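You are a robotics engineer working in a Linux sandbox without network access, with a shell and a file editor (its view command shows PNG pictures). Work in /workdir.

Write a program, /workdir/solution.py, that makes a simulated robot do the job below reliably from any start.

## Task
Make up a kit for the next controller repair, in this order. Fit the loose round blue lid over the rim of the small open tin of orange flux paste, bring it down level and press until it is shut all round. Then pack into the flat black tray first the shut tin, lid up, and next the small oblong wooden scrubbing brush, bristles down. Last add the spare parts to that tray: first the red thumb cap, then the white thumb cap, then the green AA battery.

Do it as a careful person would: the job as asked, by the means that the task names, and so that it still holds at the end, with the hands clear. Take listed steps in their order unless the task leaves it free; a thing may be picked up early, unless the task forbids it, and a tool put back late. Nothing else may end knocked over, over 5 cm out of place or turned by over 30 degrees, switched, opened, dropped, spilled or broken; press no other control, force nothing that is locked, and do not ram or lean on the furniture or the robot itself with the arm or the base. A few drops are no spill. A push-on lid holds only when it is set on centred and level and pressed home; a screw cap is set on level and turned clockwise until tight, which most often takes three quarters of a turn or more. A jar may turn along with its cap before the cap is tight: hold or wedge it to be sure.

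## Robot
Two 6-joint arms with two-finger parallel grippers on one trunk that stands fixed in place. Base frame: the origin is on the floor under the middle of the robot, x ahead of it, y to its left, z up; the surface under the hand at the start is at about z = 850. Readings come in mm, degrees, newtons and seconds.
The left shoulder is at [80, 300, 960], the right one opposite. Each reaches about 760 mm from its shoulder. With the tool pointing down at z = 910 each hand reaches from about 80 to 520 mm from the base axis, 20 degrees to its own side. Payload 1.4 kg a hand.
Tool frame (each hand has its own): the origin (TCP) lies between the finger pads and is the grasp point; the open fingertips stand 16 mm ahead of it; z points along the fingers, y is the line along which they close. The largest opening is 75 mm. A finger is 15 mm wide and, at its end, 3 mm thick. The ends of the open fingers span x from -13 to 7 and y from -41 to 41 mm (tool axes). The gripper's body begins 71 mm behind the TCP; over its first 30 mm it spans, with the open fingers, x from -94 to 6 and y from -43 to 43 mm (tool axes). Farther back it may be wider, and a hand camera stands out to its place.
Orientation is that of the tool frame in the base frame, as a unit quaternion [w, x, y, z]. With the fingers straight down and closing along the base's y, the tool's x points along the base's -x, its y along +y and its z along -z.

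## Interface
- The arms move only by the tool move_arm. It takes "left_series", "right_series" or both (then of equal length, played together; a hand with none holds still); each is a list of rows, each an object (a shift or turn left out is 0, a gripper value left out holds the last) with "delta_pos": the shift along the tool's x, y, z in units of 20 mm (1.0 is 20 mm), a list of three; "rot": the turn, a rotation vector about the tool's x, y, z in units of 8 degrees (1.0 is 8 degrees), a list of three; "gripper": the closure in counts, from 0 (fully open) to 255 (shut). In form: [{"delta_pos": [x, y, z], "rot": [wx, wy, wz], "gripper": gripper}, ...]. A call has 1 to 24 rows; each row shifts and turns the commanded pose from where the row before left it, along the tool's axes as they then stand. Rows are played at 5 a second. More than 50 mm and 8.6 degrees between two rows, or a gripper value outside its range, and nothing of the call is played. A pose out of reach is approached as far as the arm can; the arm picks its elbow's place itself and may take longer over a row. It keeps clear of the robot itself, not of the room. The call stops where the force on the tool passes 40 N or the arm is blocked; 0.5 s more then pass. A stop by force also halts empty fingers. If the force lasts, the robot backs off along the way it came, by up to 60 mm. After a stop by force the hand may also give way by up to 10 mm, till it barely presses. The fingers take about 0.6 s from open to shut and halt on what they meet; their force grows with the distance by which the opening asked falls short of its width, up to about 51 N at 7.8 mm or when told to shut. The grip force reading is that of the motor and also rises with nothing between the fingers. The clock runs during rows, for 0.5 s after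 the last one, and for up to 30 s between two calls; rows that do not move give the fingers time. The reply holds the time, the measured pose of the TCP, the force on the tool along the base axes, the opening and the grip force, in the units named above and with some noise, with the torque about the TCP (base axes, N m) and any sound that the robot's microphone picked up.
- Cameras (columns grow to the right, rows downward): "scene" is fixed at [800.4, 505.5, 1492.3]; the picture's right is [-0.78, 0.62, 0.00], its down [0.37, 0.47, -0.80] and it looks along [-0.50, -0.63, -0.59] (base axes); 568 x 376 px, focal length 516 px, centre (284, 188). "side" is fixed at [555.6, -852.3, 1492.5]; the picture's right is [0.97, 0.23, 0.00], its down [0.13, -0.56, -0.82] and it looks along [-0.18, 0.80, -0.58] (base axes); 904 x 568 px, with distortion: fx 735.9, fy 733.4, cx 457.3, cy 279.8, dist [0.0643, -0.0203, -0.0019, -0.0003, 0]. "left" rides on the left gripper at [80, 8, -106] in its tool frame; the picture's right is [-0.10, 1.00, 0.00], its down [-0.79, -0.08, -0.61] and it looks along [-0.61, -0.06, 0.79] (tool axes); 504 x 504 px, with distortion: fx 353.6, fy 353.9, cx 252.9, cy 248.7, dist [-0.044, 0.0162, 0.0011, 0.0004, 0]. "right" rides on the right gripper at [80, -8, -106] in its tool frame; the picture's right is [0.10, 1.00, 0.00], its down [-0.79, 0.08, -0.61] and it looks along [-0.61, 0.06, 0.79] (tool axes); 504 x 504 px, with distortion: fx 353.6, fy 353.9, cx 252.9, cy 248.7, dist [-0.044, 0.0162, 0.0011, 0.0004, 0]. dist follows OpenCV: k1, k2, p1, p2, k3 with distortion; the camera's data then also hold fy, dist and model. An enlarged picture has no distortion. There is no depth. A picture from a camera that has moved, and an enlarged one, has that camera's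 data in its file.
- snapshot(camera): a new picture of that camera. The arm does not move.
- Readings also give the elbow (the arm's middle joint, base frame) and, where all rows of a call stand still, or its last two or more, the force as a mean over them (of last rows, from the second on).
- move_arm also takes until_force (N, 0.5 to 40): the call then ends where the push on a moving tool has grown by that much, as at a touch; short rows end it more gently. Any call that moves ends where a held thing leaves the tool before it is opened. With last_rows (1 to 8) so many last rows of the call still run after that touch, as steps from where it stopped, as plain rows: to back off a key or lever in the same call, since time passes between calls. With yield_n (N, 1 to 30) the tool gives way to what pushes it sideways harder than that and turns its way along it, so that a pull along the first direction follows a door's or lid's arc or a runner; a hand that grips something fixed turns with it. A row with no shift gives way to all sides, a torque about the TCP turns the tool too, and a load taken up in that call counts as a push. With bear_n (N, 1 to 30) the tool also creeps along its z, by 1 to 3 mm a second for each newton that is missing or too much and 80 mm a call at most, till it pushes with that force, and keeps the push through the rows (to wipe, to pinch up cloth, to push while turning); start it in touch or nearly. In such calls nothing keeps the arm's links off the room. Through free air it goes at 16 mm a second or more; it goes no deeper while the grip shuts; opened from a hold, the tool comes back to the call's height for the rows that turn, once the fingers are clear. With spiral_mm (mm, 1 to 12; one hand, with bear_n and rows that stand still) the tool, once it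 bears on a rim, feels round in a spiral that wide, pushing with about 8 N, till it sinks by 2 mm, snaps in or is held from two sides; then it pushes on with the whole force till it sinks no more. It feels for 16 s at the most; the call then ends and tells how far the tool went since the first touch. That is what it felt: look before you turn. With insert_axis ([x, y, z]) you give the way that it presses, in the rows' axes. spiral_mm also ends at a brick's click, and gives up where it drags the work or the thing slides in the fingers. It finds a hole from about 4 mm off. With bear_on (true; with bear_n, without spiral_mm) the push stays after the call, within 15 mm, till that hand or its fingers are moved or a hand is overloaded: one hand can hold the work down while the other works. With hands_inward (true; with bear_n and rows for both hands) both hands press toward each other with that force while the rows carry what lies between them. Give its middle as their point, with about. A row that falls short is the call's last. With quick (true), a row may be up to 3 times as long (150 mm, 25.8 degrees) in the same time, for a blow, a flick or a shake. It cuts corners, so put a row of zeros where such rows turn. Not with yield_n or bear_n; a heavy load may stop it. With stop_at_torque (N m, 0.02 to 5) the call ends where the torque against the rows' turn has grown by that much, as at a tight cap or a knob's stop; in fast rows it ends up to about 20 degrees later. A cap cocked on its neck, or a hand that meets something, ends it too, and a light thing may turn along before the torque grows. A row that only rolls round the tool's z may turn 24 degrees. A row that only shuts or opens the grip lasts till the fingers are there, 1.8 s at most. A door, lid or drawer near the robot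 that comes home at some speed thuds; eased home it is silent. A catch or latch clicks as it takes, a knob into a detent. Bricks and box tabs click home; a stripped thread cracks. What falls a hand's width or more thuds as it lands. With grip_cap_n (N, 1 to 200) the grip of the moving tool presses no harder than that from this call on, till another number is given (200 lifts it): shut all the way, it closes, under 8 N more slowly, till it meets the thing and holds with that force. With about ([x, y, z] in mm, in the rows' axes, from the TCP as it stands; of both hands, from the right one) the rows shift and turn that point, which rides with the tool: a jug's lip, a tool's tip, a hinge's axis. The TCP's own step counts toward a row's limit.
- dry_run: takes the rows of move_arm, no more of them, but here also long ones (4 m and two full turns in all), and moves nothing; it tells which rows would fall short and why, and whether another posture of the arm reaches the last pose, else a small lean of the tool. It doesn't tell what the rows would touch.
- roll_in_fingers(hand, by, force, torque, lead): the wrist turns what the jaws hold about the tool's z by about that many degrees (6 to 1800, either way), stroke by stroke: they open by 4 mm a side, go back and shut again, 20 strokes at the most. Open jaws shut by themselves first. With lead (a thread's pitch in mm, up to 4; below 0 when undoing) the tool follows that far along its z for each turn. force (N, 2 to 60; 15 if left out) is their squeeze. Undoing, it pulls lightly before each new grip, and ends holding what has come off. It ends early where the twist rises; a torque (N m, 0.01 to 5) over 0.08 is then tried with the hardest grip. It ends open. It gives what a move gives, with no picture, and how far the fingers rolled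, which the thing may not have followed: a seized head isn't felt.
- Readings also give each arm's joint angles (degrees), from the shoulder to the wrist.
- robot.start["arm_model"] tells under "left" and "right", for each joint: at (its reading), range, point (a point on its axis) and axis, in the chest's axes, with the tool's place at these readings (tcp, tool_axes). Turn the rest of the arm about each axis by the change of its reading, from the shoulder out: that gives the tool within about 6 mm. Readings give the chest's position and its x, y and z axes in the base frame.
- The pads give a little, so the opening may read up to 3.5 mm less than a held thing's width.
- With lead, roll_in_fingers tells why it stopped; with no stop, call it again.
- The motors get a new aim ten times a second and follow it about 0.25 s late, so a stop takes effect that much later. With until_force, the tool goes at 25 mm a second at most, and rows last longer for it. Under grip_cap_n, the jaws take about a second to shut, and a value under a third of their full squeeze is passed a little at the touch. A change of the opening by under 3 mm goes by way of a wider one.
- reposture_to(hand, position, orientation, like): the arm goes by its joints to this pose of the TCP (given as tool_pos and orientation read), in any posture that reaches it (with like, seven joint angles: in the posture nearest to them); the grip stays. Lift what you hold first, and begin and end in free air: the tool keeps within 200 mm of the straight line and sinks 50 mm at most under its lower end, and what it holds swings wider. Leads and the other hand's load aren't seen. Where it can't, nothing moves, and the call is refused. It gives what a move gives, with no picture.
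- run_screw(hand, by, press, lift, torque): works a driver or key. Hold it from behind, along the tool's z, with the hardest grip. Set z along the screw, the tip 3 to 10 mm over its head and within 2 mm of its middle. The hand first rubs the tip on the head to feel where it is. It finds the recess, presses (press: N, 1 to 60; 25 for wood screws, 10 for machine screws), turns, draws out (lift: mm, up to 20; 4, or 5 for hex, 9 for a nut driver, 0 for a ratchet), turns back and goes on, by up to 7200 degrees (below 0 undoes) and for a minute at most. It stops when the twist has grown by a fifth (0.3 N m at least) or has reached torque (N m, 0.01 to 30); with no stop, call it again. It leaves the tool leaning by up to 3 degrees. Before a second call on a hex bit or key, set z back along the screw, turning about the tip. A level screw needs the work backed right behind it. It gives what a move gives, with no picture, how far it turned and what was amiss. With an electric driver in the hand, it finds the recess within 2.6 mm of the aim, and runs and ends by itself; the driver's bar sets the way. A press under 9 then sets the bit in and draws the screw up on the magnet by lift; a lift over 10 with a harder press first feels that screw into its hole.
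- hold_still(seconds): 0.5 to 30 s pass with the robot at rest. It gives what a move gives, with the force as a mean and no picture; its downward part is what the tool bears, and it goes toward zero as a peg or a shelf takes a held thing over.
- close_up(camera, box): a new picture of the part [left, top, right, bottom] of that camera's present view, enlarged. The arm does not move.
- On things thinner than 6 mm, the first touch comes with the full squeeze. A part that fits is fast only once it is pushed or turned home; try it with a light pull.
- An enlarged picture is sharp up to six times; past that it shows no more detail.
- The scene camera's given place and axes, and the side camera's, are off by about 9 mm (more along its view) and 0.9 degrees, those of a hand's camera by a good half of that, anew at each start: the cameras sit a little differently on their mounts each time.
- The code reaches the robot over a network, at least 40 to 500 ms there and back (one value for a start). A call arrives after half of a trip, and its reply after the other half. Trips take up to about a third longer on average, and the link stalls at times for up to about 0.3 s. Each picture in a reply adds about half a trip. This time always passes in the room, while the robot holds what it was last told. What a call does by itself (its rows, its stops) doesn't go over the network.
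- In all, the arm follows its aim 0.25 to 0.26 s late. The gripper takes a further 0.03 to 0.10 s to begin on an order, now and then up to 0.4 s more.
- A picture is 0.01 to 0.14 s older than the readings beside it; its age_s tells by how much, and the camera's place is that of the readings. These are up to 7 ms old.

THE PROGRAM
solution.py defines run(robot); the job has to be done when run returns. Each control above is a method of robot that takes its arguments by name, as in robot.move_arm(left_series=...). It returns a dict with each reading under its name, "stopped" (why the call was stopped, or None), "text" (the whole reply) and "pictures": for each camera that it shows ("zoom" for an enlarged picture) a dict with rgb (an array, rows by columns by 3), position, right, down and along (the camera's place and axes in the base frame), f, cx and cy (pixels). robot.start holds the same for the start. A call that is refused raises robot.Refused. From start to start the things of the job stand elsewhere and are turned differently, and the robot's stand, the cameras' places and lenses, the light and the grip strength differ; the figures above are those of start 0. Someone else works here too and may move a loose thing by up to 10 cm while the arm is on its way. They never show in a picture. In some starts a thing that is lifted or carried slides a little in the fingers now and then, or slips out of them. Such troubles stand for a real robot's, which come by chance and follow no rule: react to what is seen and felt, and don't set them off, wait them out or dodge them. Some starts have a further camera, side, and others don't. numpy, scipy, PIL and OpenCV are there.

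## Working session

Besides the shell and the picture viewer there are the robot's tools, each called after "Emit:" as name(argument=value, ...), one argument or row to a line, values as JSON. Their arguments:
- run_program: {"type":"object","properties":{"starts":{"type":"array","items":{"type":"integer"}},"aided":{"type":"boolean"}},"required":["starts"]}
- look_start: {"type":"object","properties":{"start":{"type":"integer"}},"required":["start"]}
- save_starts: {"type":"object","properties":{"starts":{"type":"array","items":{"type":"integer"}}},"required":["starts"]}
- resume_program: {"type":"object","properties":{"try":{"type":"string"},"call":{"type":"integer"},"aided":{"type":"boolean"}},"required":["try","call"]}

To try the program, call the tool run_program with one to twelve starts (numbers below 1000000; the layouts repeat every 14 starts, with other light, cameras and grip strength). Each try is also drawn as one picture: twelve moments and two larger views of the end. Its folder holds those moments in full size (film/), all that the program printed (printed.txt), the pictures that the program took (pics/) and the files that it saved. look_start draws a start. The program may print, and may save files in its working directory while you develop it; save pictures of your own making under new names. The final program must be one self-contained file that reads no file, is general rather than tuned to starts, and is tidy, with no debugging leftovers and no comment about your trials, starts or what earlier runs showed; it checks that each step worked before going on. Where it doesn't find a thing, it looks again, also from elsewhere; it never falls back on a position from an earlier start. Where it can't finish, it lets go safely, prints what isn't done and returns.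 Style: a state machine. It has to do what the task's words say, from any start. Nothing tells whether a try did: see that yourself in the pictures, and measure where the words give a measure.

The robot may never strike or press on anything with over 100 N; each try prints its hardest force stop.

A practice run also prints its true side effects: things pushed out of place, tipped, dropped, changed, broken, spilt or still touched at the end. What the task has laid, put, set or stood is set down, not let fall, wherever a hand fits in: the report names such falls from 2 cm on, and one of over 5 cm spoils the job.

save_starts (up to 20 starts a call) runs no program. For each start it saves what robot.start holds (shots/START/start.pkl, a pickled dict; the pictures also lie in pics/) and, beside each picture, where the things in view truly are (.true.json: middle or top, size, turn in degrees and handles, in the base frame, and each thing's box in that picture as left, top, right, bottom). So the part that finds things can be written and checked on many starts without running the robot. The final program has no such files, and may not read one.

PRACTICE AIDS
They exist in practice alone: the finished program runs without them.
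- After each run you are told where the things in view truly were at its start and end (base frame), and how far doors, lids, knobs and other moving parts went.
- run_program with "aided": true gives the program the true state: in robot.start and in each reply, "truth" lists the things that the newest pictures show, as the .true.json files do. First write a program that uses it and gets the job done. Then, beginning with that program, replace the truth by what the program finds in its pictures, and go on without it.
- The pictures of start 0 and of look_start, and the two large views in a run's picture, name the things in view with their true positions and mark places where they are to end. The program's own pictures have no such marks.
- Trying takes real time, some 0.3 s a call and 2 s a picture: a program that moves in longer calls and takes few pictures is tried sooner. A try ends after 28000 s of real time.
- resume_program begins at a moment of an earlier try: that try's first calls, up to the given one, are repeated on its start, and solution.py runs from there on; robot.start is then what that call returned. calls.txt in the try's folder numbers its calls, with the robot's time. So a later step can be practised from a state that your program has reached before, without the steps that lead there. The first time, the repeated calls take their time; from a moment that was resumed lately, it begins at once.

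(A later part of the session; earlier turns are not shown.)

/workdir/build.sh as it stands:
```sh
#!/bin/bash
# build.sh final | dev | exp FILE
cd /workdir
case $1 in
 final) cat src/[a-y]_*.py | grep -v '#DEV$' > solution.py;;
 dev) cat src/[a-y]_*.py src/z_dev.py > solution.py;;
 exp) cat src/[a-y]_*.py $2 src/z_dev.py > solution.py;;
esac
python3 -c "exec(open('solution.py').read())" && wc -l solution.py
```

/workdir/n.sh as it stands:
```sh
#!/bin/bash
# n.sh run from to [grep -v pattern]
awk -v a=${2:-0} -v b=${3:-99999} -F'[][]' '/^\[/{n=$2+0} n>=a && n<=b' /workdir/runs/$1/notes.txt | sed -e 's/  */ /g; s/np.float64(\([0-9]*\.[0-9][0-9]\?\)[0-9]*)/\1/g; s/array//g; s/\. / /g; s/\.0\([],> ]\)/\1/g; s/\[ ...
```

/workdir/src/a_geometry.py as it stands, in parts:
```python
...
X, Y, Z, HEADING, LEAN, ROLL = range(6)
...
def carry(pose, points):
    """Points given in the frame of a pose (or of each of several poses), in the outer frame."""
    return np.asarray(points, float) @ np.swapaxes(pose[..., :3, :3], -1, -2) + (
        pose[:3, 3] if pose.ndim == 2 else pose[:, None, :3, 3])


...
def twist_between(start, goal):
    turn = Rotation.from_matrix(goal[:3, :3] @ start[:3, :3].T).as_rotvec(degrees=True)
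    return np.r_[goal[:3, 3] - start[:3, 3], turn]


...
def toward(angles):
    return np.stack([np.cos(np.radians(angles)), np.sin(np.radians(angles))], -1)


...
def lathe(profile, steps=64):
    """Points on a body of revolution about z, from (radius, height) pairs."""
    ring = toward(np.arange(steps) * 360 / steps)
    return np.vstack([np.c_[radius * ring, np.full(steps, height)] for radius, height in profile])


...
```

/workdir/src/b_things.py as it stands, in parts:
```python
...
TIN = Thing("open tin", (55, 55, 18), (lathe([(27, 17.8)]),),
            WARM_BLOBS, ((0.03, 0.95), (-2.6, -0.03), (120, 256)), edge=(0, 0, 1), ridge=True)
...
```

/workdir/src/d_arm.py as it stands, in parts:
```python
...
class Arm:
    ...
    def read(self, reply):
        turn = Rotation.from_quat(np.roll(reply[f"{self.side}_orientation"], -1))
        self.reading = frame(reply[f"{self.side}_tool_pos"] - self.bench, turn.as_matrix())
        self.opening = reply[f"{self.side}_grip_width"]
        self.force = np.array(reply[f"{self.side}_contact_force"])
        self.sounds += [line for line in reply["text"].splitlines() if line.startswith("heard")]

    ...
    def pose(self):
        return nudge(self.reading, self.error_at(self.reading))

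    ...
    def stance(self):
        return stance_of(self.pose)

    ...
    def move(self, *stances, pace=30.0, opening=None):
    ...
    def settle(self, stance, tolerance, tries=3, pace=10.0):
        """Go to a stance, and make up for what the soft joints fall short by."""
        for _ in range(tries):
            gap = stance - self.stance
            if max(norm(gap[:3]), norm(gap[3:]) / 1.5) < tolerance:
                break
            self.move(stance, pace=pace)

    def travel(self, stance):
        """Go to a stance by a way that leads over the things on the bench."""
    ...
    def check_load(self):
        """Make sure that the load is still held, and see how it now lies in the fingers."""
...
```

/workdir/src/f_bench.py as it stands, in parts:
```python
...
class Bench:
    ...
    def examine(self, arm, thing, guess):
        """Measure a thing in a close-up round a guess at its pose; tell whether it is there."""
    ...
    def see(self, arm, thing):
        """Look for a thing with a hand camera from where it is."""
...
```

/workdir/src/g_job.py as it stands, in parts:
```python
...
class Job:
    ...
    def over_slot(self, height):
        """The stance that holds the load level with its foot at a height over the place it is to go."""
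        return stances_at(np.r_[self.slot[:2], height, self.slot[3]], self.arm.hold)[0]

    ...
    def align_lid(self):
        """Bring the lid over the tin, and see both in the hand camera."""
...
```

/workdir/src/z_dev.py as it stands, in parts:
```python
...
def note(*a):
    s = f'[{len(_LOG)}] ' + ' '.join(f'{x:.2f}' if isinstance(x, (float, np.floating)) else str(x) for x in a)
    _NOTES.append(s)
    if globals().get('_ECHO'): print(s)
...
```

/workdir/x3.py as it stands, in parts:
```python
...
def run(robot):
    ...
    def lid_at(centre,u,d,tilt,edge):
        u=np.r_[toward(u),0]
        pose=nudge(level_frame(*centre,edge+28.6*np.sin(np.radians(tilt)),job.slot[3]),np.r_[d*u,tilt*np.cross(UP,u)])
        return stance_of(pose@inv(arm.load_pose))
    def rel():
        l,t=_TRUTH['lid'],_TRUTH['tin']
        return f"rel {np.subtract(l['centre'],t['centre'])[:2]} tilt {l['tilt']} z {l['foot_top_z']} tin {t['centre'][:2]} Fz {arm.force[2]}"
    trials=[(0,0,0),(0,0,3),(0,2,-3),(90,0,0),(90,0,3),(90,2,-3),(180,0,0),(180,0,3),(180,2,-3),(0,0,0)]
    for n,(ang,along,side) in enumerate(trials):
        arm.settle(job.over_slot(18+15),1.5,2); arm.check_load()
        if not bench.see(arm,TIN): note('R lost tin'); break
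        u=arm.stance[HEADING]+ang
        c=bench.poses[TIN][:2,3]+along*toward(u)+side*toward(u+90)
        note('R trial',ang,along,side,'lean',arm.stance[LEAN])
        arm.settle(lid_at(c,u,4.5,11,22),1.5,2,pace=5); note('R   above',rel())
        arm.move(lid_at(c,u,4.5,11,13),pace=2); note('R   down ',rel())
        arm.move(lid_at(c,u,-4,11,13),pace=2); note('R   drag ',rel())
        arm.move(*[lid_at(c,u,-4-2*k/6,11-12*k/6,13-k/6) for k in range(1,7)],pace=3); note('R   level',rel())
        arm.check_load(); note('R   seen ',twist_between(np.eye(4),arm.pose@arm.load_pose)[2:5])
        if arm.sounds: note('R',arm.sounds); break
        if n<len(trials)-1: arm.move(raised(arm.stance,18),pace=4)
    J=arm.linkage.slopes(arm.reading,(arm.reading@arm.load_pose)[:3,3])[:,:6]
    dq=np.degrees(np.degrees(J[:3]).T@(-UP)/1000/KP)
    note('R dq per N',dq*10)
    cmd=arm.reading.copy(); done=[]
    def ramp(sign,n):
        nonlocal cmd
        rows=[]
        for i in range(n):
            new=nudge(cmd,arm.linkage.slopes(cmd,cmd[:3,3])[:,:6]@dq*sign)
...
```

Emit:
run_program(
  starts=[0,8],
  aided=true,
)

```text
start 0: the program ran to its end; ended at 53 s after 43 calls; force stops 0; side effects: none; picture: runs/009_start0/film.png
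truly, at the start (base frame, mm): flux tin middle [450.0, -295.0, 859.0], turned -56.0 degrees; board tray top [570.0, -20.0, 852.0], turned -90.0 degrees; board brush middle [559.0, -334.0, 867.0], turned 6.0 degrees; spare thumb cap middle [464.0, 147.0, 859.0], turned -167.0 degrees; spare thumb cap middle [382.0, 129.0, 859.0], turned -121.0 degrees; aa battery middle [308.0, 100.0, 857.0], turned -125.0 degrees; rubber stamp middle [615.0, 335.0, 889.0], turned -90.0 degrees; repair ticket middle [587.0, 450.0, 850.0], turned -90.0 degrees; sponge middle [600.0, 170.0, 866.0]; ink pad middle [700.0, 445.0, 858.0], turned -90.0 degrees; scrap tray middle [720.0, 250.0, 867.0], turned -90.0 degrees; worn joystick module middle [723.0, 272.0, 863.0], turned -90.0 degrees; new joystick module middle [696.0, 160.0, 863.0], turned -90.0 degrees; worn joystick module middle [723.0, 233.0, 863.0], turned -50.0 degrees; new joystick module middle [696.0, 122.0, 863.0], turned -90.0 degrees; tweezers leg middle [646.0, -670.0, 853.0], turned to -0.0 degrees (shut 0.0, open 4.0)
truly, at the end (base frame, mm): flux tin middle [451.0, -295.0, 859.0], turned -56.0 degrees; board tray top [570.0, -20.0, 852.0], turned -90.0 degrees; board brush middle [559.0, -334.0, 867.0], turned 6.0 degrees; spare thumb cap middle [464.0, 147.0, 859.0], turned -167.0 degrees; spare thumb cap middle [382.0, 129.0, 859.0], turned -121.0 degrees; aa battery middle [308.0, 100.0, 857.0], turned -125.0 degrees; flux tin lid middle [450.0, -295.0, 870.0], turned -132.0 degrees; insulating tape middle [420.0, -90.0, 859.0], turned -90.0 degrees; repair ticket middle [587.0, 450.0, 850.0], turned -90.0 degrees; board tray middle [570.0, -20.0, 856.0], turned -90.0 degrees; flux brush middle [768.0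, -300.0, 855.0], turned -88.0 degrees; rubber stamp middle [615.0, 335.0, 889.0], turned -90.0 degrees; flux remover spray middle [820.0, -165.0, 962.0], turned -70.0 degrees; ink pad middle [700.0, 445.0, 858.0], turned -90.0 degrees; flux remover spray trigger middle [810.0, -136.0, 1030.0], turned to -0.0 degrees (shut 0.0, open 20.0); used thumb cap middle [778.0, -60.0, 859.0], turned -90.0 degrees
truly, parts that move: tweezers leg turns from 0 (shut) to 4 (open) degrees: -0 at the start, -0 to -0 on the way, -0 at the end; flux remover spray trigger turns from 0 (shut) to 20 (open) degrees: -0 at the start, -0 to -0 on the way, -0 at the end
calls 43 pics 17 cpu 5

start 8: the program ran to its end; ended at 63 s after 42 calls; force stops 0; side effects: none; picture: runs/009_start8/film.png
truly, at the start (base frame, mm): flux tin middle [514.0, -327.0, 859.0], turned 174.0 degrees; board tray top [620.0, -70.0, 852.0], turned -90.0 degrees; board brush middle [723.0, -351.0, 867.0], turned -129.0 degrees; spare thumb cap middle [576.0, 135.0, 859.0], turned 137.0 degrees; spare thumb cap middle [350.0, 24.0, 859.0], turned 150.0 degrees; aa battery middle [474.0, -70.0, 857.0], turned 31.0 degrees; repair ticket middle [637.0, 400.0, 850.0], turned -90.0 degrees; rubber stamp middle [665.0, 285.0, 889.0], turned -90.0 degrees; sponge middle [650.0, 120.0, 866.0]; ink pad middle [750.0, 395.0, 858.0], turned -90.0 degrees; worn joystick module middle [773.0, 222.0, 863.0], turned -90.0 degrees; scrap tray middle [770.0, 200.0, 867.0], turned -90.0 degrees; worn joystick module middle [773.0, 183.0, 863.0], turned -50.0 degrees; new joystick module middle [746.0, 110.0, 863.0], turned -90.0 degrees; flux tin lid middle [470.0, -210.0, 854.0], turned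 -90.0 degrees; new joystick module middle [746.0, 72.0, 863.0], turned -90.0 degrees
truly, at the end (base frame, mm): flux tin middle [514.0, -327.0, 859.0], turned 174.0 degrees; board tray top [620.0, -70.0, 852.0], turned -90.0 degrees; board brush middle [723.0, -351.0, 867.0], turned -129.0 degrees; spare thumb cap middle [576.0, 135.0, 859.0], turned 137.0 degrees; spare thumb cap middle [350.0, 24.0, 859.0], turned 150.0 degrees; aa battery middle [474.0, -70.0, 857.0], turned 31.0 degrees; flux tin lid middle [512.0, -332.0, 871.0], turned -134.0 degrees; insulating tape middle [470.0, -140.0, 859.0], turned -90.0 degrees; board tray middle [620.0, -70.0, 856.0], turned -90.0 degrees; flux brush middle [818.0, -350.0, 855.0], turned -88.0 degrees; repair ticket middle [637.0, 400.0, 850.0], turned -90.0 degrees; flux remover spray middle [870.0, -215.0, 962.0], turned -70.0 degrees; flux remover spray trigger middle [860.0, -186.0, 1030.0], turned to -0.0 degrees (shut 0.0, open 20.0); used thumb cap middle [828.0, -110.0, 859.0], turned -90.0 degrees; tool battery middle [905.0, -430.0, 880.0], turned -86.0 degrees; screw tray middle [824.0, -598.0, 854.0], turned -90.0 degrees
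truly, parts that move: tweezers leg turns from 0 (shut) to 4 (open) degrees: -0 at the start, -0 to -0 on the way, -0 at the end; flux remover spray trigger turns from 0 (shut) to 20 (open) degrees: -0 at the start, -0 to -0 on the way, -0 at the end
calls 42 pics 16 cpu 5
```

```bash
cd /workdir; for s in 0 8; do ./n.sh 009_start$s 0 999 | grep -E '\] R|TEXT'; done
```

```text
[31] R lost tin
[31] R dq per N [0 2.7 2.2 3.8 -0.3 -0]
[32] R press 3 [444.5 -297.1 35 2.6 23.5 0.3] [0.7 0.2 1] rel [-5 -1.] tilt 1 z [878 888] tin [450 -295] Fz 1 [] [-0.1 14.5 0 108.2 33.5 87.2 -5.2]
[33] R press 6 [436 -296.6 28.6 2.7 21.5 0.4] [-0.7 -0.2 1.7] rel [-14 -1.] tilt 3 z [870 883] tin [450 -295] Fz 1.7 [] [0 14.8 0 108.8 34.6 87.2 -5.3]
[34] R press 9 [433.7 -297.4 25.4 2.6 20.8 0.4] [-2 -0.4 3] rel [-16 -1.] tilt 4 z [867 881] tin [450 -295] Fz 3 [] [0 15.2 0 108.9 34.8 87.2 -5.3]
[35] R press 12 [433.1 -297.3 23.8 2.6 20.6 0.4] [-2.2 -0.7 4.6] rel [-16 -1.] tilt 2 z [867 878] tin [450 -295] Fz 4.6 [] [0 15.4 0 109.1 34.6 87.2 -5.3]
[36] R press 15 [432.5 -297.5 22.5 2.6 20.4 0.4] [-0.5 0.4 8.2] rel [-16 -1.] tilt 0 z [867 876] tin [450 -295] Fz 8.2 [] [0 15.5 0 109.2 34.6 87.3 -5.3]
[37] R press 18 [431.5 -297.4 21.8 2.6 20.1 0.4] [-1.7 0.5 11.2] rel [-17 -1.] tilt 1 z [867 876] tin [450 -295] Fz 11.2 [] [0 15.6 0 109.2 34.8 87.3 -5.2]
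[38] R press 21 [430.3 -297.5 20.6 2.6 19.8 0.4] [-0.9 1.4 14.1] rel [-17 -1.] tilt 2 z [865 877] tin [450 -295] Fz 14.1 [] [0 15.7 0 109.3 34.8 87.4 -5.3]
[39] R press 24 [428.1 -297.9 17.3 2.6 19 0.3] [0 0 15.3] rel [-19 -1.] tilt 14 z [854 883] tin [450 -295] Fz 15.3 [] [0 16.2 0 109.3 35.2 87.4 -5.3]
[40] R unloaded [448.3 -297 33.8 2.7 23.9 0.3] [0.9 0 -1.8] rel [-3 0.] tilt 19 z [864 900] tin [451 -295] Fz -1.8
[43] R [450.1 -296.4 81 2.5 24.5 0.2] rel [-1 0.] tilt 7 z [861 879] tin [451 -295] Fz 2.1 []
[30] R lost tin
[30] R dq per N [0 3.1 2.2 3.6 0.3 0.1]
[31] R press 3 [509.8 -325.3 36.1 -2.7 23.7 -0.4] [1.9 0.1 1.5] rel [-5 -1.] tilt 2 z [877 888] tin [514 -327] Fz 1.5 [] [-3.1 28.3 0 88.7 39.4 90.5 -4.1]
[32] R press 6 [499.8 -324.8 27.3 -2.7 21.1 -0.4] [-1 -0.4 0.8] rel [-15 -1.] tilt 4 z [867 881] tin [514 -327] Fz 0.8 [] [-3.1 28.8 0 89.5 40.6 90.6 -4.1]
[33] R press 9 [499.6 -324.6 26.5 -2.7 21.1 -0.4] [-1.9 -0.7 3.3] rel [-15 -1.] tilt 4 z [867 880] tin [514 -327] Fz 3.3 [] [-3.1 28.9 0 89.5 40.5 90.5 -4.1]
[34] R press 12 [499 -324.6 24.3 -2.7 21 -0.3] [-0.6 0.5 6] rel [-16 -1.] tilt 1 z [868 876] tin [514 -327] Fz 6 [] [-3.2 29 0 89.7 40.4 90.5 -4.1]
[35] R press 15 [498.5 -324.2 23.1 -2.6 20.6 -0] [-0.1 -0.1 8.7] rel [-16 -1.] tilt 1 z [866 876] tin [514 -327] Fz 8.7 [] [-3.2 29.2 0 89.7 40.5 90.1 -4.1]
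[36] R press 18 [497.2 -323.3 22.2 -2.5 20.2 0.2] [-2.5 0.6 10.4] rel [-17 0.] tilt 3 z [865 877] tin [514 -327] Fz 10.4 [] [-3.2 29.4 0 89.6 40.8 89.9 -4]
[37] R press 21 [495.9 -323.4 21.3 -2.6 20 0.3] [1.3 -0.4 14.4] rel [-17 0.] tilt 4 z [864 878] tin [514 -327] Fz 14.4 [] [-3.3 29.4 0 89.8 40.9 89.8 -4]
[38] R press 24 [494 -322.3 19.6 -2.6 19.5 0.7] [-0.4 -0.7 16] rel [-18 0.] tilt 8 z [860 880] tin [514 -327] Fz 16 [] [-3.3 29.5 0 89.9 41.2 89.3 -3.9]
[39] R unloaded [511.4 -325.6 33.6 -2.8 23.5 -0.4] [-0.6 -0.9 -2.5] rel [-4 -3.] tilt 11 z [867 892] tin [514 -327] Fz -2.5
[42] R [516.3 -325.7 84.6 -2.7 25 -0.5] rel [-2 -5.] tilt 10 z [859 882] tin [514 -327] Fz -1.2 []
```

```bash
cd /workdir; python3 - <<'E'
s=open('x3.py').read()
s=s.replace("""        arm.settle(job.over_slot(18+15),1.5,2); arm.check_load()
        if not bench.see(arm,TIN): note('R lost tin'); break
""","""        if n: job.align_lid()
        arm.settle(job.over_slot(18+15),1.5,2); arm.check_load()
        if not bench.examine(arm,TIN,bench.poses[TIN]): note('R lost tin'); return
""")
open('x3.py','w').write(s)
E
./build.sh exp x3.py
```

```text
1291 solution.py
```

Emit:
run_program(
  starts=[0,8],
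  aided=true,
)

```text
start 0: the program ran to its end; ended at 92 s after 92 calls; force stops 0; side effects: flux tin/cap is still touched; picture: runs/010_start0/film.png
truly, at the start (base frame, mm): flux tin middle [450.0, -295.0, 859.0], turned -56.0 degrees; board tray top [570.0, -20.0, 852.0], turned -90.0 degrees; board brush middle [559.0, -334.0, 867.0], turned 6.0 degrees; spare thumb cap middle [464.0, 147.0, 859.0], turned -167.0 degrees; spare thumb cap middle [382.0, 129.0, 859.0], turned -121.0 degrees; aa battery middle [308.0, 100.0, 857.0], turned -125.0 degrees; rubber stamp middle [615.0, 335.0, 889.0], turned -90.0 degrees; repair ticket middle [587.0, 450.0, 850.0], turned -90.0 degrees; sponge middle [600.0, 170.0, 866.0]; ink pad middle [700.0, 445.0, 858.0], turned -90.0 degrees; scrap tray middle [720.0, 250.0, 867.0], turned -90.0 degrees; worn joystick module middle [723.0, 272.0, 863.0], turned -90.0 degrees; new joystick module middle [696.0, 160.0, 863.0], turned -90.0 degrees; worn joystick module middle [723.0, 233.0, 863.0], turned -50.0 degrees; new joystick module middle [696.0, 122.0, 863.0], turned -90.0 degrees; tweezers leg middle [646.0, -670.0, 853.0], turned to -0.0 degrees (shut 0.0, open 4.0)
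truly, at the end (base frame, mm): flux tin middle [598.0, -411.0, 894.0], turned -59.0 degrees; board tray top [570.0, -20.0, 852.0], turned -90.0 degrees; board brush middle [605.0, -408.0, 867.0], turned 38.0 degrees; spare thumb cap middle [464.0, 147.0, 859.0], turned -167.0 degrees; spare thumb cap middle [382.0, 129.0, 859.0], turned -121.0 degrees; aa battery middle [308.0, 100.0, 857.0], turned -125.0 degrees; flux tin lid middle [598.0, -411.0, 904.0], turned -146.0 degrees; flux brush middle [768.0, -300.0, 855.0], turned -88.0 degrees; screw tray middle [774.0, -548.0, 854.0], turned -90.0 degrees; pry tool middle [666.0, -655.0, 852.0], turned -94.0 degrees; tool battery middle [855.0, -380.0, 880.0], turned -86.0 degrees; tweezers leg middle [646.0, -670.0, 853.0], turned to -0.0 degrees (shut 0.0, open 4.0); brass wool tip cleaner middle [838.0, -538.0, 870.0], turned -90.0 degrees; repair ticket middle [587.0, 450.0, 850.0], turned -90.0 degrees; flux remover spray middle [820.0, -165.0, 962.0], turned -70.0 degrees; fume extractor switch middle [915.0, -515.0, 876.0], slid to 0.0 (shut 0.0, open 10.0)
truly, parts that move: tweezers leg turns from 0 (shut) to 4 (open) degrees: -0 at the start, -0 to -0 on the way, -0 at the end; flux remover spray trigger turns from 0 (shut) to 20 (open) degrees: -0 at the start, -0 to -0 on the way, -0 at the end; fume extractor switch slides from 0 (shut) to 10 (open) mm: 0 at the start, 0 to 0 on the way, 0 at the end
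Traceback (most recent call last):
  File "solution.py", line 1285, in run
    try: _run(_Proxy(robot))
         ~~~~^^^^^^^^^^^^^^^
  File "solution.py", line 1210, in run
    if n: job.align_lid()
          ~~~~~~~~~~~~~^^
  File "solution.py", line 1117, in align_lid
    raise Setback("the tin is not to be seen from the hand that holds the lid")
<run_path>.Setback: the tin is not to be seen from the hand that holds the lid

calls 92 pics 43 cpu 6

start 8: the program ran to its end; ended at 123 s after 104 calls; force stops 0; side effects: flux tin/cap is still touched; picture: runs/010_start8/film.png
truly, at the start (base frame, mm): flux tin middle [514.0, -327.0, 859.0], turned 174.0 degrees; board tray top [620.0, -70.0, 852.0], turned -90.0 degrees; board brush middle [723.0, -351.0, 867.0], turned -129.0 degrees; spare thumb cap middle [576.0, 135.0, 859.0], turned 137.0 degrees; spare thumb cap middle [350.0, 24.0, 859.0], turned 150.0 degrees; aa battery middle [474.0, -70.0, 857.0], turned 31.0 degrees; repair ticket middle [637.0, 400.0, 850.0], turned -90.0 degrees; rubber stamp middle [665.0, 285.0, 889.0], turned -90.0 degrees; sponge middle [650.0, 120.0, 866.0]; ink pad middle [750.0, 395.0, 858.0], turned -90.0 degrees; worn joystick module middle [773.0, 222.0, 863.0], turned -90.0 degrees; scrap tray middle [770.0, 200.0, 867.0], turned -90.0 degrees; worn joystick module middle [773.0, 183.0, 863.0], turned -50.0 degrees; new joystick module middle [746.0, 110.0, 863.0], turned -90.0 degrees; flux tin lid middle [470.0, -210.0, 854.0], turned -90.0 degrees; new joystick module middle [746.0, 72.0, 863.0], turned -90.0 degrees
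truly, at the end (base frame, mm): flux tin middle [605.0, -261.0, 885.0], turned -129.0 degrees; board tray top [620.0, -70.0, 852.0], turned -90.0 degrees; board brush middle [723.0, -351.0, 867.0], turned -129.0 degrees; spare thumb cap middle [576.0, 135.0, 859.0], turned 137.0 degrees; spare thumb cap middle [350.0, 24.0, 859.0], turned 150.0 degrees; aa battery middle [474.0, -70.0, 857.0], turned 31.0 degrees; flux tin lid middle [605.0, -261.0, 896.0], turned -82.0 degrees; insulating tape middle [470.0, -140.0, 859.0], turned -90.0 degrees; board tray middle [620.0, -70.0, 856.0], turned -90.0 degrees; flux brush middle [818.0, -350.0, 855.0], turned -88.0 degrees; flux remover spray middle [870.0, -215.0, 962.0], turned -70.0 degrees; used thumb cap middle [828.0, -110.0, 859.0], turned -90.0 degrees; flux remover spray trigger middle [860.0, -186.0, 1030.0], turned to -0.0 degrees (shut 0.0, open 20.0); used thumb cap middle [828.0, -65.0, 859.0], turned -90.0 degrees; new joystick module middle [746.0, 34.0, 863.0], turned -90.0 degrees; ultrasonic cleaner start button middle [875.0, -54.0, 886.0], slid to -0.0 (shut 0.0, open 2.0)
truly, parts that move: tweezers leg turns from 0 (shut) to 4 (open) degrees: -0 at the start, -0 to -0 on the way, -0 at the end; flux remover spray trigger turns from 0 (shut) to 20 (open) degrees: -0 at the start, -0 to -0 on the way, -0 at the end; ultrasonic cleaner start button slides from 0 (shut) to 2 (open) mm: -0 at the start, -0 to -0 on the way, -0 at the end
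Traceback (most recent call last):
  File "solution.py", line 1285, in run
    try: _run(_Proxy(robot))
         ~~~~^^^^^^^^^^^^^^^
  File "solution.py", line 1210, in run
    if n: job.align_lid()
          ~~~~~~~~~~~~~^^
  File "solution.py", line 1117, in align_lid
    raise Setback("the tin is not to be seen from the hand that holds the lid")
<run_path>.Setback: the tin is not to be seen from the hand that holds the lid

calls 104 pics 50 cpu 6
```

```bash
cd /workdir; for s in 0 8; do ./n.sh 010_start$s 0 999 | grep -E '\] R|TEXT'; done
```

```text
[28] R trial 0 0 0 lean 24.55
[30] R above rel [6 -1.] tilt 11 z [870 895] tin [450 -295] Fz -2.0
[31] R down rel [7 -2.] tilt 11 z [862 887] tin [450 -295] Fz 1.9
[32] R drag rel [5 -1.] tilt 10 z [860 884] tin [449 -295] Fz 0.9
[33] R level rel [3 -1.] tilt 2 z [867 878] tin [446 -295] Fz 3.0
[34] R seen [17.7 0.7 -2]
[43] R trial 0 0 3 lean 24.69
[45] R above rel [8 2.] tilt 11 z [871 896] tin [446 -295] Fz -1.8
[46] R down rel [8 2.] tilt 11 z [861 886] tin [446 -295] Fz 1.5
[47] R drag rel [6 2.] tilt 11 z [861 885] tin [444 -294] Fz 1.6
[48] R level rel [4 2.] tilt 2 z [867 878] tin [442 -294] Fz 3.8
[49] R seen [17.4 0.7 -2.1]
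[58] R trial 0 2 -3 lean 24.74
[60] R above rel [10 -4.] tilt 12 z [870 896] tin [442 -294] Fz -1.9
[61] R down rel [10 -3.] tilt 12 z [862 888] tin [442 -294] Fz 2.4
[62] R drag rel [7 -2.] tilt 11 z [860 885] tin [440 -295] Fz 0.8
[63] R level rel [4 -2.] tilt 1 z [867 877] tin [439 -295] Fz 4.2
[64] R seen [17.7 1.2 -1.2]
[73] R trial 90 0 0 lean 24.79
[75] R above rel [2 4.] tilt 11 z [868 893] tin [439 -295] Fz -1.9
[76] R down rel [2 4.] tilt 11 z [860 886] tin [439 -295] Fz 1.7
[77] R drag rel [0 2.] tilt 11 z [859 885] tin [440 -297] Fz -0.8
[78] R level rel [0 0.] tilt 1 z [864 873] tin [441 -299] Fz 1.4
[79] R seen [13.8 1.1 0.3]
[30] R trial 0 0 0 lean 24.80
[32] R above rel [6 -1.] tilt 11 z [870 895] tin [514 -327] Fz 0.4
[33] R down rel [7 -1.] tilt 11 z [861 886] tin [514 -327] Fz 1.5
[34] R drag rel [5 -1.] tilt 11 z [859 883] tin [512 -327] Fz 1.7
[35] R level rel [3 0.] tilt 2 z [867 878] tin [506 -327] Fz 2.4
[36] R seen [17.7 0.4 -1.8]
[45] R trial 0 0 3 lean 25.36
[47] R above rel [7 1.] tilt 11 z [872 897] tin [506 -327] Fz 0.7
[48] R down rel [7 2.] tilt 11 z [861 885] tin [506 -327] Fz 2.3
[49] R drag rel [5 2.] tilt 11 z [860 885] tin [504 -327] Fz 2.0
[50] R level rel [2 1.] tilt 2 z [867 878] tin [501 -326] Fz 2.4
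[51] R seen [17 0.3 -1.8]
[60] R trial 0 2 -3 lean 25.23
[62] R above rel [11 -3.] tilt 11 z [871 895] tin [501 -326] Fz -1.1
[63] R down rel [11 -3.] tilt 11 z [861 886] tin [501 -326] Fz 1.8
[64] R drag rel [7 -2.] tilt 11 z [859 884] tin [498 -327] Fz 1.2
[65] R level rel [5 -1.] tilt 2 z [867 878] tin [497 -328] Fz 3.8
[66] R seen [17.2 0.7 -1.3]
[75] R trial 90 0 0 lean 25.44
[77] R above rel [0 5.] tilt 11 z [867 892] tin [497 -328] Fz 2.3
[78] R down rel [-1 6.] tilt 11 z [859 884] tin [497 -328] Fz 1.0
[79] R drag rel [0 2.] tilt 11 z [860 885] tin [498 -329] Fz -0.9
[80] R level rel [0 0.] tilt 1 z [864 873] tin [499 -330] Fz 3.6
[81] R seen [12.6 1 0]
[93] TEXT None ['right hand out of reach approached as far as the arm can: row 11 (row 11: joint 4 at its end (1 is at the shoulder); short by 16 mm and 3 degrees)']
[94] TEXT None ['right hand out of reach approached as far as the arm can: row 1 (row 1: joint 4 at its end (1 is at the shoulder); short by 19 mm and 3 degrees)']
[98] TEXT None ["right hand out of reach approached as far as the arm can: row 2 (row 2: the arm can't take that pose from this posture; short by 7 mm and 2 degrees)"]
[102] TEXT None ["right hand out of reach approached as far as the arm can: row 4 (row 4: the arm can't take that pose from this posture; short by 20 mm and 1 degrees)"]
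```

```bash
cd /workdir; python3 - <<'E'
s=open('x3.py').read()
a=s.index("    trials=");b=s.index("    J=arm.linkage")
s=s[:a]+"""    trials=[(90,0,3),(-90,0,3),(90,2,-3),(-90,-2,-3),(90,0,4.5),(-90,0,4.5),(90,0,0)]
    for n,(ang,along,side) in enumerate(trials):
        if n:
            st=job.over_slot(45); st[:2]+=12*toward(st[HEADING]); arm.travel(st)
            if not bench.see(arm,TIN):
                note('R tin came along',rel()); arm.move(job.over_slot(13),pace=4); break
            job.slot[:2]=bench.poses[TIN][:2,3]
        arm.settle(job.over_slot(18+15),1.5,2); arm.check_load()
        if not bench.examine(arm,TIN,bench.poses[TIN]): note('R lost tin'); return
        u=arm.stance[HEADING]+ang
        c=bench.poses[TIN][:2,3]+along*toward(u)+side*toward(u+90)
        note('R trial',ang,along,side,'lean',arm.stance[LEAN])
        def edge(): return round(carry(arm.pose@arm.load_pose,lathe([(28.6,0)]))[:,2].min(),1)
        arm.settle(lid_at(c,u,5,12,22),1.5,2,pace=5); note('R   above',edge(),rel())
        arm.settle(lid_at(c,u,5,12,15),1.0,3,pace=2); note('R   down ',edge(),rel())
        arm.move(lid_at(c,u,-5,12,15),pace=2); note('R   drag ',edge(),rel())
        arm.move(*[lid_at(c,u,-5-6*k/8,12-12.5*k/8,15-k/16) for k in range(1,9)],pace=3); note('R   level',edge(),rel())
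        arm.check_load(); note('R   seen ',twist_between(np.eye(4),arm.pose@arm.load_pose)[2:5])
        if arm.sounds: note('R',arm.sounds); break
        if n<len(trials)-1:
            arm.move(lid_at(c,u,-11,12,15),lid_at(c,u,-7,12,30),pace=2); job.slot[:2]=c-10*toward(u)
"""+s[b:]
open('x3.py','w').write(s)
E
./build.sh exp x3.py
```

```text
1297 solution.py
```

Emit:
run_program(
  starts=[0,8,3],
  aided=true,
)

```text
start 0: the program ran to its end; ended at 114 s after 94 calls; force stops 0; side effects: none; picture: runs/011_start0/film.png
truly, at the start (base frame, mm): flux tin middle [450.0, -295.0, 859.0], turned -56.0 degrees; board tray top [570.0, -20.0, 852.0], turned -90.0 degrees; board brush middle [559.0, -334.0, 867.0], turned 6.0 degrees; spare thumb cap middle [464.0, 147.0, 859.0], turned -167.0 degrees; spare thumb cap middle [382.0, 129.0, 859.0], turned -121.0 degrees; aa battery middle [308.0, 100.0, 857.0], turned -125.0 degrees; rubber stamp middle [615.0, 335.0, 889.0], turned -90.0 degrees; repair ticket middle [587.0, 450.0, 850.0], turned -90.0 degrees; sponge middle [600.0, 170.0, 866.0]; ink pad middle [700.0, 445.0, 858.0], turned -90.0 degrees; scrap tray middle [720.0, 250.0, 867.0], turned -90.0 degrees; worn joystick module middle [723.0, 272.0, 863.0], turned -90.0 degrees; new joystick module middle [696.0, 160.0, 863.0], turned -90.0 degrees; worn joystick module middle [723.0, 233.0, 863.0], turned -50.0 degrees; new joystick module middle [696.0, 122.0, 863.0], turned -90.0 degrees; tweezers leg middle [646.0, -670.0, 853.0], turned to -0.0 degrees (shut 0.0, open 4.0)
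truly, at the end (base frame, mm): flux tin middle [451.0, -288.0, 859.0], turned -54.0 degrees; board tray top [570.0, -20.0, 852.0], turned -90.0 degrees; board brush middle [559.0, -334.0, 867.0], turned 6.0 degrees; spare thumb cap middle [464.0, 147.0, 859.0], turned -167.0 degrees; spare thumb cap middle [382.0, 129.0, 859.0], turned -121.0 degrees; aa battery middle [308.0, 100.0, 857.0], turned -125.0 degrees; flux tin lid middle [451.0, -288.0, 867.0], turned -131.0 degrees; insulating tape middle [420.0, -90.0, 859.0], turned -90.0 degrees; board tray middle [570.0, -20.0, 856.0], turned -90.0 degrees; repair ticket middle [587.0, 450.0, 850.0], turned -90.0 degrees; flux brush middle [768.0, -300.0, 855.0], turned -88.0 degrees; rubber stamp middle [615.0, 335.0, 889.0], turned -90.0 degrees; flux remover spray middle [820.0, -165.0, 962.0], turned -70.0 degrees; ink pad middle [700.0, 445.0, 858.0], turned -90.0 degrees; flux remover spray trigger middle [810.0, -136.0, 1030.0], turned to -0.0 degrees (shut 0.0, open 20.0); used thumb cap middle [778.0, -60.0, 859.0], turned -90.0 degrees
truly, parts that move: tweezers leg turns from 0 (shut) to 4 (open) degrees: -0 at the start, -0 to -0 on the way, -0 at the end; flux remover spray trigger turns from 0 (shut) to 20 (open) degrees: -0 at the start, -0 to -0 on the way, -0 at the end
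calls 94 pics 33 cpu 6

start 8: the program ran to its end; ended at 79 s after 51 calls; force stops 0; side effects: none; picture: runs/011_start8/film.png
truly, at the start (base frame, mm): flux tin middle [514.0, -327.0, 859.0], turned 174.0 degrees; board tray top [620.0, -70.0, 852.0], turned -90.0 degrees; board brush middle [723.0, -351.0, 867.0], turned -129.0 degrees; spare thumb cap middle [576.0, 135.0, 859.0], turned 137.0 degrees; spare thumb cap middle [350.0, 24.0, 859.0], turned 150.0 degrees; aa battery middle [474.0, -70.0, 857.0], turned 31.0 degrees; repair ticket middle [637.0, 400.0, 850.0], turned -90.0 degrees; rubber stamp middle [665.0, 285.0, 889.0], turned -90.0 degrees; sponge middle [650.0, 120.0, 866.0]; ink pad middle [750.0, 395.0, 858.0], turned -90.0 degrees; worn joystick module middle [773.0, 222.0, 863.0], turned -90.0 degrees; scrap tray middle [770.0, 200.0, 867.0], turned -90.0 degrees; worn joystick module middle [773.0, 183.0, 863.0], turned -50.0 degrees; new joystick module middle [746.0, 110.0, 863.0], turned -90.0 degrees; flux tin lid middle [470.0, -210.0, 854.0], turned -90.0 degrees; new joystick module middle [746.0, 72.0, 863.0], turned -90.0 degrees
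truly, at the end (base frame, mm): flux tin middle [512.0, -339.0, 859.0], turned 169.0 degrees; board tray top [620.0, -70.0, 852.0], turned -90.0 degrees; board brush middle [723.0, -351.0, 867.0], turned -129.0 degrees; spare thumb cap middle [576.0, 135.0, 859.0], turned 137.0 degrees; spare thumb cap middle [350.0, 24.0, 859.0], turned 150.0 degrees; aa battery middle [474.0, -70.0, 857.0], turned 31.0 degrees; flux tin lid middle [512.0, -339.0, 867.0], turned -133.0 degrees; insulating tape middle [470.0, -140.0, 859.0], turned -90.0 degrees; board tray middle [620.0, -70.0, 856.0], turned -90.0 degrees; flux brush middle [818.0, -350.0, 855.0], turned -88.0 degrees; repair ticket middle [637.0, 400.0, 850.0], turned -90.0 degrees; flux remover spray middle [870.0, -215.0, 962.0], turned -70.0 degrees; flux remover spray trigger middle [860.0, -186.0, 1030.0], turned to -0.0 degrees (shut 0.0, open 20.0); used thumb cap middle [828.0, -110.0, 859.0], turned -90.0 degrees; tool battery middle [905.0, -430.0, 880.0], turned -86.0 degrees; screw tray middle [824.0, -598.0, 854.0], turned -90.0 degrees
truly, parts that move: tweezers leg turns from 0 (shut) to 4 (open) degrees: -0 at the start, -0 to -0 on the way, -0 at the end; flux remover spray trigger turns from 0 (shut) to 20 (open) degrees: -0 at the start, -0 to -0 on the way, -0 at the end
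calls 51 pics 18 cpu 4

start 3: the program ran to its end; ended at 73 s after 56 calls; force stops 0; side effects: none; picture: runs/011_start3/film.png
truly, at the start (base frame, mm): flux tin middle [512.0, -178.0, 859.0], turned 131.0 degrees; board tray top [570.0, -20.0, 852.0], turned -90.0 degrees; board brush middle [510.0, -286.0, 867.0], turned 7.0 degrees; spare thumb cap middle [458.0, 118.0, 859.0], turned -40.0 degrees; spare thumb cap middle [368.0, 77.0, 859.0], turned 70.0 degrees; aa battery middle [371.0, 19.0, 857.0], turned -139.0 degrees; flux tin lid middle [420.0, -160.0, 854.0], turned -90.0 degrees; insulating tape middle [420.0, -90.0, 859.0], turned -90.0 degrees; rubber stamp middle [615.0, 335.0, 889.0], turned -90.0 degrees; sponge middle [600.0, 170.0, 866.0]; repair ticket middle [587.0, 450.0, 850.0], turned -90.0 degrees; ink pad middle [700.0, 445.0, 858.0], turned -90.0 degrees; scrap tray middle [720.0, 250.0, 867.0], turned -90.0 degrees; worn joystick module middle [723.0, 272.0, 863.0], turned -90.0 degrees; new joystick module middle [696.0, 160.0, 863.0], turned -90.0 degrees; worn joystick module middle [723.0, 233.0, 863.0], turned -50.0 degrees
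truly, at the end (base frame, mm): flux tin middle [512.0, -187.0, 859.0], turned 128.0 degrees; board tray top [570.0, -20.0, 852.0], turned -90.0 degrees; board brush middle [510.0, -286.0, 867.0], turned 7.0 degrees; spare thumb cap middle [458.0, 118.0, 859.0], turned -40.0 degrees; spare thumb cap middle [368.0, 77.0, 859.0], turned 70.0 degrees; aa battery middle [371.0, 19.0, 857.0], turned -139.0 degrees; flux tin lid middle [512.0, -187.0, 867.0], turned -89.0 degrees; insulating tape middle [421.0, -88.0, 859.0], turned -89.0 degrees; board tray middle [570.0, -20.0, 856.0], turned -90.0 degrees; flux brush middle [768.0, -300.0, 855.0], turned -88.0 degrees; used thumb cap middle [778.0, -60.0, 859.0], turned -90.0 degrees; repair ticket middle [587.0, 450.0, 850.0], turned -90.0 degrees; flux remover spray middle [820.0, -165.0, 962.0], turned -70.0 degrees; used thumb cap middle [778.0, -15.0, 859.0], turned -90.0 degrees; new joystick module middle [696.0, 84.0, 863.0], turned -90.0 degrees; rubber stamp middle [615.0, 335.0, 889.0], turned -90.0 degrees
calls 56 pics 18 cpu 5
```

```bash
cd /workdir; for s in 0 8 3; do ./n.sh 011_start$s 0 999 | grep -E '\] R|TEXT'; done
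```

```text
[28] R trial 90 0 3 lean 24.68
[30] R above 21.00 rel [-3 4.] tilt 12 z [869 894] tin [450 -295] Fz -0.9
[33] R down 15.40 rel [-2 5.] tilt 12 z [863 889] tin [450 -295] Fz -2.2
[34] R drag 14.60 rel [-1 2.] tilt 12 z [862 888] tin [450 -298] Fz -0.1
[35] R level 16.40 rel [0 0.] tilt 1 z [867 876] tin [449 -304] Fz 2.3
[36] R seen [16.6 0.7 0]
[44] R trial -90 0 3 lean 25.01
[46] R above 23.20 rel [5 -5.] tilt 12 z [871 898] tin [449 -304] Fz 0.4
[47] R down 15.40 rel [5 -5.] tilt 12 z [864 891] tin [449 -304] Fz 2.2
[48] R drag 14.30 rel [4 -3.] tilt 12 z [862 889] tin [450 -301] Fz 1.1
[49] R level 16.50 rel [3 0.] tilt 1 z [868 877] tin [451 -296] Fz 1.5
[50] R seen [16.9 -0.6 -0.7]
[57] R trial 90 2 -3 lean 24.76
[59] R above 22.00 rel [5 8.] tilt 12 z [870 896] tin [450 -294] Fz -0.9
[60] R down 15.50 rel [4 7.] tilt 12 z [864 890] tin [450 -294] Fz 2.1
[61] R drag 15.40 rel [5 4.] tilt 12 z [863 890] tin [450 -295] Fz 0.8
[62] R level 16.00 rel [5 -3.] tilt 1 z [868 877] tin [452 -299] Fz 2.0
[63] R seen [16.3 0.6 0]
[70] R trial -90 -2 -3 lean 25.13
[71] R above 23.20 rel [-2 -3.] tilt 12 z [871 897] tin [452 -299] Fz -1.0
[74] R down 14.40 rel [-2 -4.] tilt 12 z [862 888] tin [452 -299] Fz 0.8
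[75] R drag 14.20 rel [0 -2.] tilt 12 z [862 888] tin [451 -294] Fz 0.2
[76] R level 15.00 rel [0 0.] tilt 1 z [866 875] tin [449 -288] Fz 0.9
[77] R seen [15.3 -0.4 -0.2]
[81] R tin came along rel [0 0.] tilt 1 z [899 907] tin [460 -287] Fz -3.4
[82] R dq per N [0 2.7 2.2 3.9 -0.2 -0]
[83] R press 3 [449.8 -289.3 20.5 2.6 25.1 0.6] [-0.8 0.3 4.4] rel [0 1.] tilt 0 z [864 873] tin [451 -289] Fz 4.4 [] [1.1 15.5 0 110.8 28.1 87.6 -4.3]
[84] R press 6 [449.3 -289.4 19.5 2.5 25 0.6] [1.6 0.7 8] rel [0 0.] tilt 0 z [864 872] tin [451 -288] Fz 8 [] [1.1 15.6 0 110.9 28 87.5 -4.3]
[85] R press 9 [449.3 -289.2 18.8 2.6 24.8 0.5] [-3.2 -0.1 10] rel [0 0.] tilt 0 z [864 872] tin [451 -288] Fz 10 [] [1.2 15.8 0 110.8 28.2 87.6 -4.3]
[86] TEXT None ['heard: snap']
[86] R press 12 [448.9 -289.3 17.5 2.6 24.6 0.5] [0.1 -0.7 12.7] rel [0 0.] tilt 0 z [863 871] tin [451 -288] Fz 12.7 ['heard: snap'] [1.2 15.9 0 111 28 87.7 -4.3]
[87] R press 15 [448 -289.2 16.8 2.6 24.4 0.6] [-1.3 0 15.4] rel [0 0.] tilt 0 z [863 871] tin [451 -288] Fz 15.4 ['heard: snap'] [1.2 16 0 110.9 28.2 87.7 -4.2]
[88] R press 18 [447.3 -289.2 16.1 2.6 24.2 0.5] [-0.6 -1.1 18.2] rel [0 0.] tilt 0 z [863 871] tin [451 -288] Fz 18.2 ['heard: snap'] [1.2 16.1 0 110.9 28.4 87.7 -4.2]
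[89] R press 21 [445.2 -289.4 14.3 2.5 23.8 0.5] [-0.7 1.1 20.5] rel [0 0.] tilt 0 z [863 871] tin [451 -288] Fz 20.5 ['heard: snap'] [1.2 16.1 0 111.3 28.4 87.7 -4.2]
[90] R press 24 [443.9 -289.4 11.8 2.4 23.3 0.4] [1.1 -0.3 23.1] rel [0 0.] tilt 0 z [863 871] tin [451 -288] Fz 23.1 ['heard: snap'] [1.2 16.5 0 111.2 28.6 87.8 -4.2]
[91] R unloaded [450.6 -289.2 18.9 2.6 25 0.4] [-0.8 -1.3 3.6] rel [0 0.] tilt 0 z [863 871] tin [451 -288] Fz 3.6
[94] R [451.4 -290.3 64.9 2.3 25.1 0.1] rel [0 0.] tilt 0 z [863 871] tin [451 -288] Fz -1.8 ['heard: snap']
[28] R trial 90 0 3 lean 25.28
[30] R above 21.70 rel [-2 4.] tilt 12 z [870 896] tin [514 -327] Fz 2.3
[31] R down 14.60 rel [-3 4.] tilt 12 z [863 889] tin [514 -327] Fz 1.6
[32] R drag 14.30 rel [-1 3.] tilt 12 z [862 888] tin [514 -330] Fz 1.0
[33] R level 15.10 rel [0 0.] tilt 0 z [867 875] tin [513 -339] Fz 1.6
[34] R seen [15.4 0.1 -0.2]
[38] R tin came along rel [0 0.] tilt 1 z [901 910] tin [523 -338] Fz -1.0
[39] R dq per N [0 3.1 2.2 3.9 0.1 0.1]
[40] R press 3 [512.5 -335.3 21.7 -2.4 25.7 0] [4.2 0.4 3.7] rel [0 0.] tilt 0 z [864 873] tin [512 -339] Fz 3.7 [] [-4.7 28.1 0 92.9 33.3 89.4 -5.4]
[41] R press 6 [511.9 -335.3 21 -2.4 25.7 0] [-1.5 0 4.8] rel [0 1.] tilt 0 z [864 872] tin [512 -339] Fz 4.8 [] [-4.7 28.1 0 93.1 33.1 89.3 -5.4]
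[42] R press 9 [511.6 -335.2 20 -2.4 25.6 0.1] [-2.1 0.3 7.3] rel [0 0.] tilt 0 z [864 872] tin [512 -338] Fz 7.3 [] [-4.8 28.2 0 93.1 33.1 89.2 -5.4]
[43] R press 12 [511.5 -334.2 19.6 -2.3 25.5 0.1] [2.6 -0.3 11] rel [0 0.] tilt 0 z [864 872] tin [512 -338] Fz 11 [] [-4.7 28.3 0 93.1 33.2 89.2 -5.4]
[44] TEXT None ['heard: snap']
[44] R press 15 [510.4 -334.3 17.9 -2.4 25.1 0.2] [1 0.3 12.7] rel [0 0.] tilt 0 z [863 871] tin [512 -338] Fz 12.7 ['heard: snap'] [-4.7 28.4 0 93.2 33.3 89.2 -5.4]
[45] R press 18 [509.5 -334.3 17 -2.4 25 0.3] [1.7 0.7 16.8] rel [-1 0.] tilt 0 z [863 871] tin [512 -338] Fz 16.8 ['heard: snap'] [-4.7 28.5 0 93.3 33.4 89.2 -5.4]
[46] R press 21 [508.8 -333.9 16.3 -2.4 24.5 0.3] [0.3 0.8 19.4] rel [0 0.] tilt 0 z [863 871] tin [511 -338] Fz 19.4 ['heard: snap'] [-4.7 28.7 0 93 33.7 89.1 -5.4]
[47] R press 24 [506.7 -334.4 14.3 -2.4 24 0.3] [0.8 0.8 20.8] rel [0 0.] tilt 0 z [863 871] tin [511 -338] Fz 20.8 ['heard: snap'] [-4.8 28.8 0 93.1 34 89.1 -5.4]
[48] R unloaded [513.3 -335 20.7 -2.4 25.6 0.1] [-3.5 0.3 0.1] rel [0 0.] tilt 0 z [863 871] tin [512 -339] Fz 0.1
[51] R [515 -335.6 66 -2.6 25.8 0.3] rel [0 0.] tilt 0 z [863 871] tin [512 -339] Fz -1.6 ['heard: snap']
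[32] R trial 90 0 3 lean 15.50
[34] R above 22.10 rel [-2 4.] tilt 12 z [871 895] tin [512 -178] Fz 1.3
[36] R down 14.60 rel [-3 4.] tilt 12 z [864 887] tin [512 -178] Fz -0.4
[37] R drag 11.70 rel [-1 2.] tilt 12 z [861 884] tin [511 -180] Fz 0.2
[38] R level 15.30 rel [0 -1.] tilt 0 z [867 876] tin [511 -187] Fz 0.6
[39] R seen [15.8 0.4 0.3]
[43] R tin came along rel [0 0.] tilt 1 z [898 907] tin [524 -183] Fz -2.0
[44] R dq per N [0 3.2 2 1.6 -0.1 -0]
[45] R press 3 [512.7 -191.2 23 11.7 15.9 -0.4] [1.8 0.5 3] rel [0 0.] tilt 1 z [867 876] tin [513 -186] Fz 3 [] [13.7 39.8 0 72.1 52.7 89.3 0.8]
[46] R press 6 [512.4 -191.7 20.3 11.6 15.9 -0.2] [2 1.1 4.6] rel [0 0.] tilt 3 z [863 875] tin [513 -186] Fz 4.6 [] [13.5 39.8 0 72.7 52.2 89.1 0.9]
[47] R press 9 [512.2 -191.8 18.8 11.6 15.8 -0.1] [2.2 1.3 8.5] rel [0 0.] tilt 3 z [862 874] tin [513 -186] Fz 8.5 [] [13.5 39.8 0 72.9 51.9 89 0.8]
[48] R press 12 [511.7 -191.3 17.8 11.7 15.7 -0.1] [-1.6 -0.4 8.9] rel [0 0.] tilt 2 z [862 873] tin [513 -186] Fz 8.9 [] [13.6 39.9 0 73 51.9 89 0.8]
[49] TEXT None ['heard: snap']
[49] R press 15 [511.5 -191.3 16.3 11.7 15.5 -0.1] [-1.2 0.5 12.7] rel [0 0.] tilt 0 z [863 871] tin [513 -186] Fz 12.7 ['heard: snap'] [13.6 40.2 0 72.8 52 89 0.9]
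[50] R press 18 [511.3 -191.9 16.1 11.6 15.2 -0.1] [-0.8 0.7 15.6] rel [0 0.] tilt 0 z [863 871] tin [513 -186] Fz 15.6 ['heard: snap'] [13.4 40.4 0 72.6 52.3 88.9 0.8]
[51] R press 21 [510.5 -191.4 13.9 11.8 15 -0] [-2.7 -0.4 18] rel [0 0.] tilt 0 z [863 871] tin [513 -186] Fz 18 ['heard: snap'] [13.5 40.5 0 72.9 52.1 88.9 0.8]
[52] R press 24 [510 -191.9 13.3 11.6 14.7 -0] [0.7 1.5 20.4] rel [0 0.] tilt 0 z [863 871] tin [513 -186] Fz 20.4 ['heard: snap'] [13.5 40.7 0 72.7 52.3 88.9 0.8]
[53] R unloaded [512.1 -191.9 17.3 11.7 15.6 0.1] [4.2 1.9 0.1] rel [0 0.] tilt 0 z [863 871] tin [512 -187] Fz 0.1
[56] R [512.1 -192.6 60.8 11.6 15.2 0.2] rel [0 0.] tilt 0 z [863 871] tin [512 -187] Fz -3.2 ['heard: snap']
```

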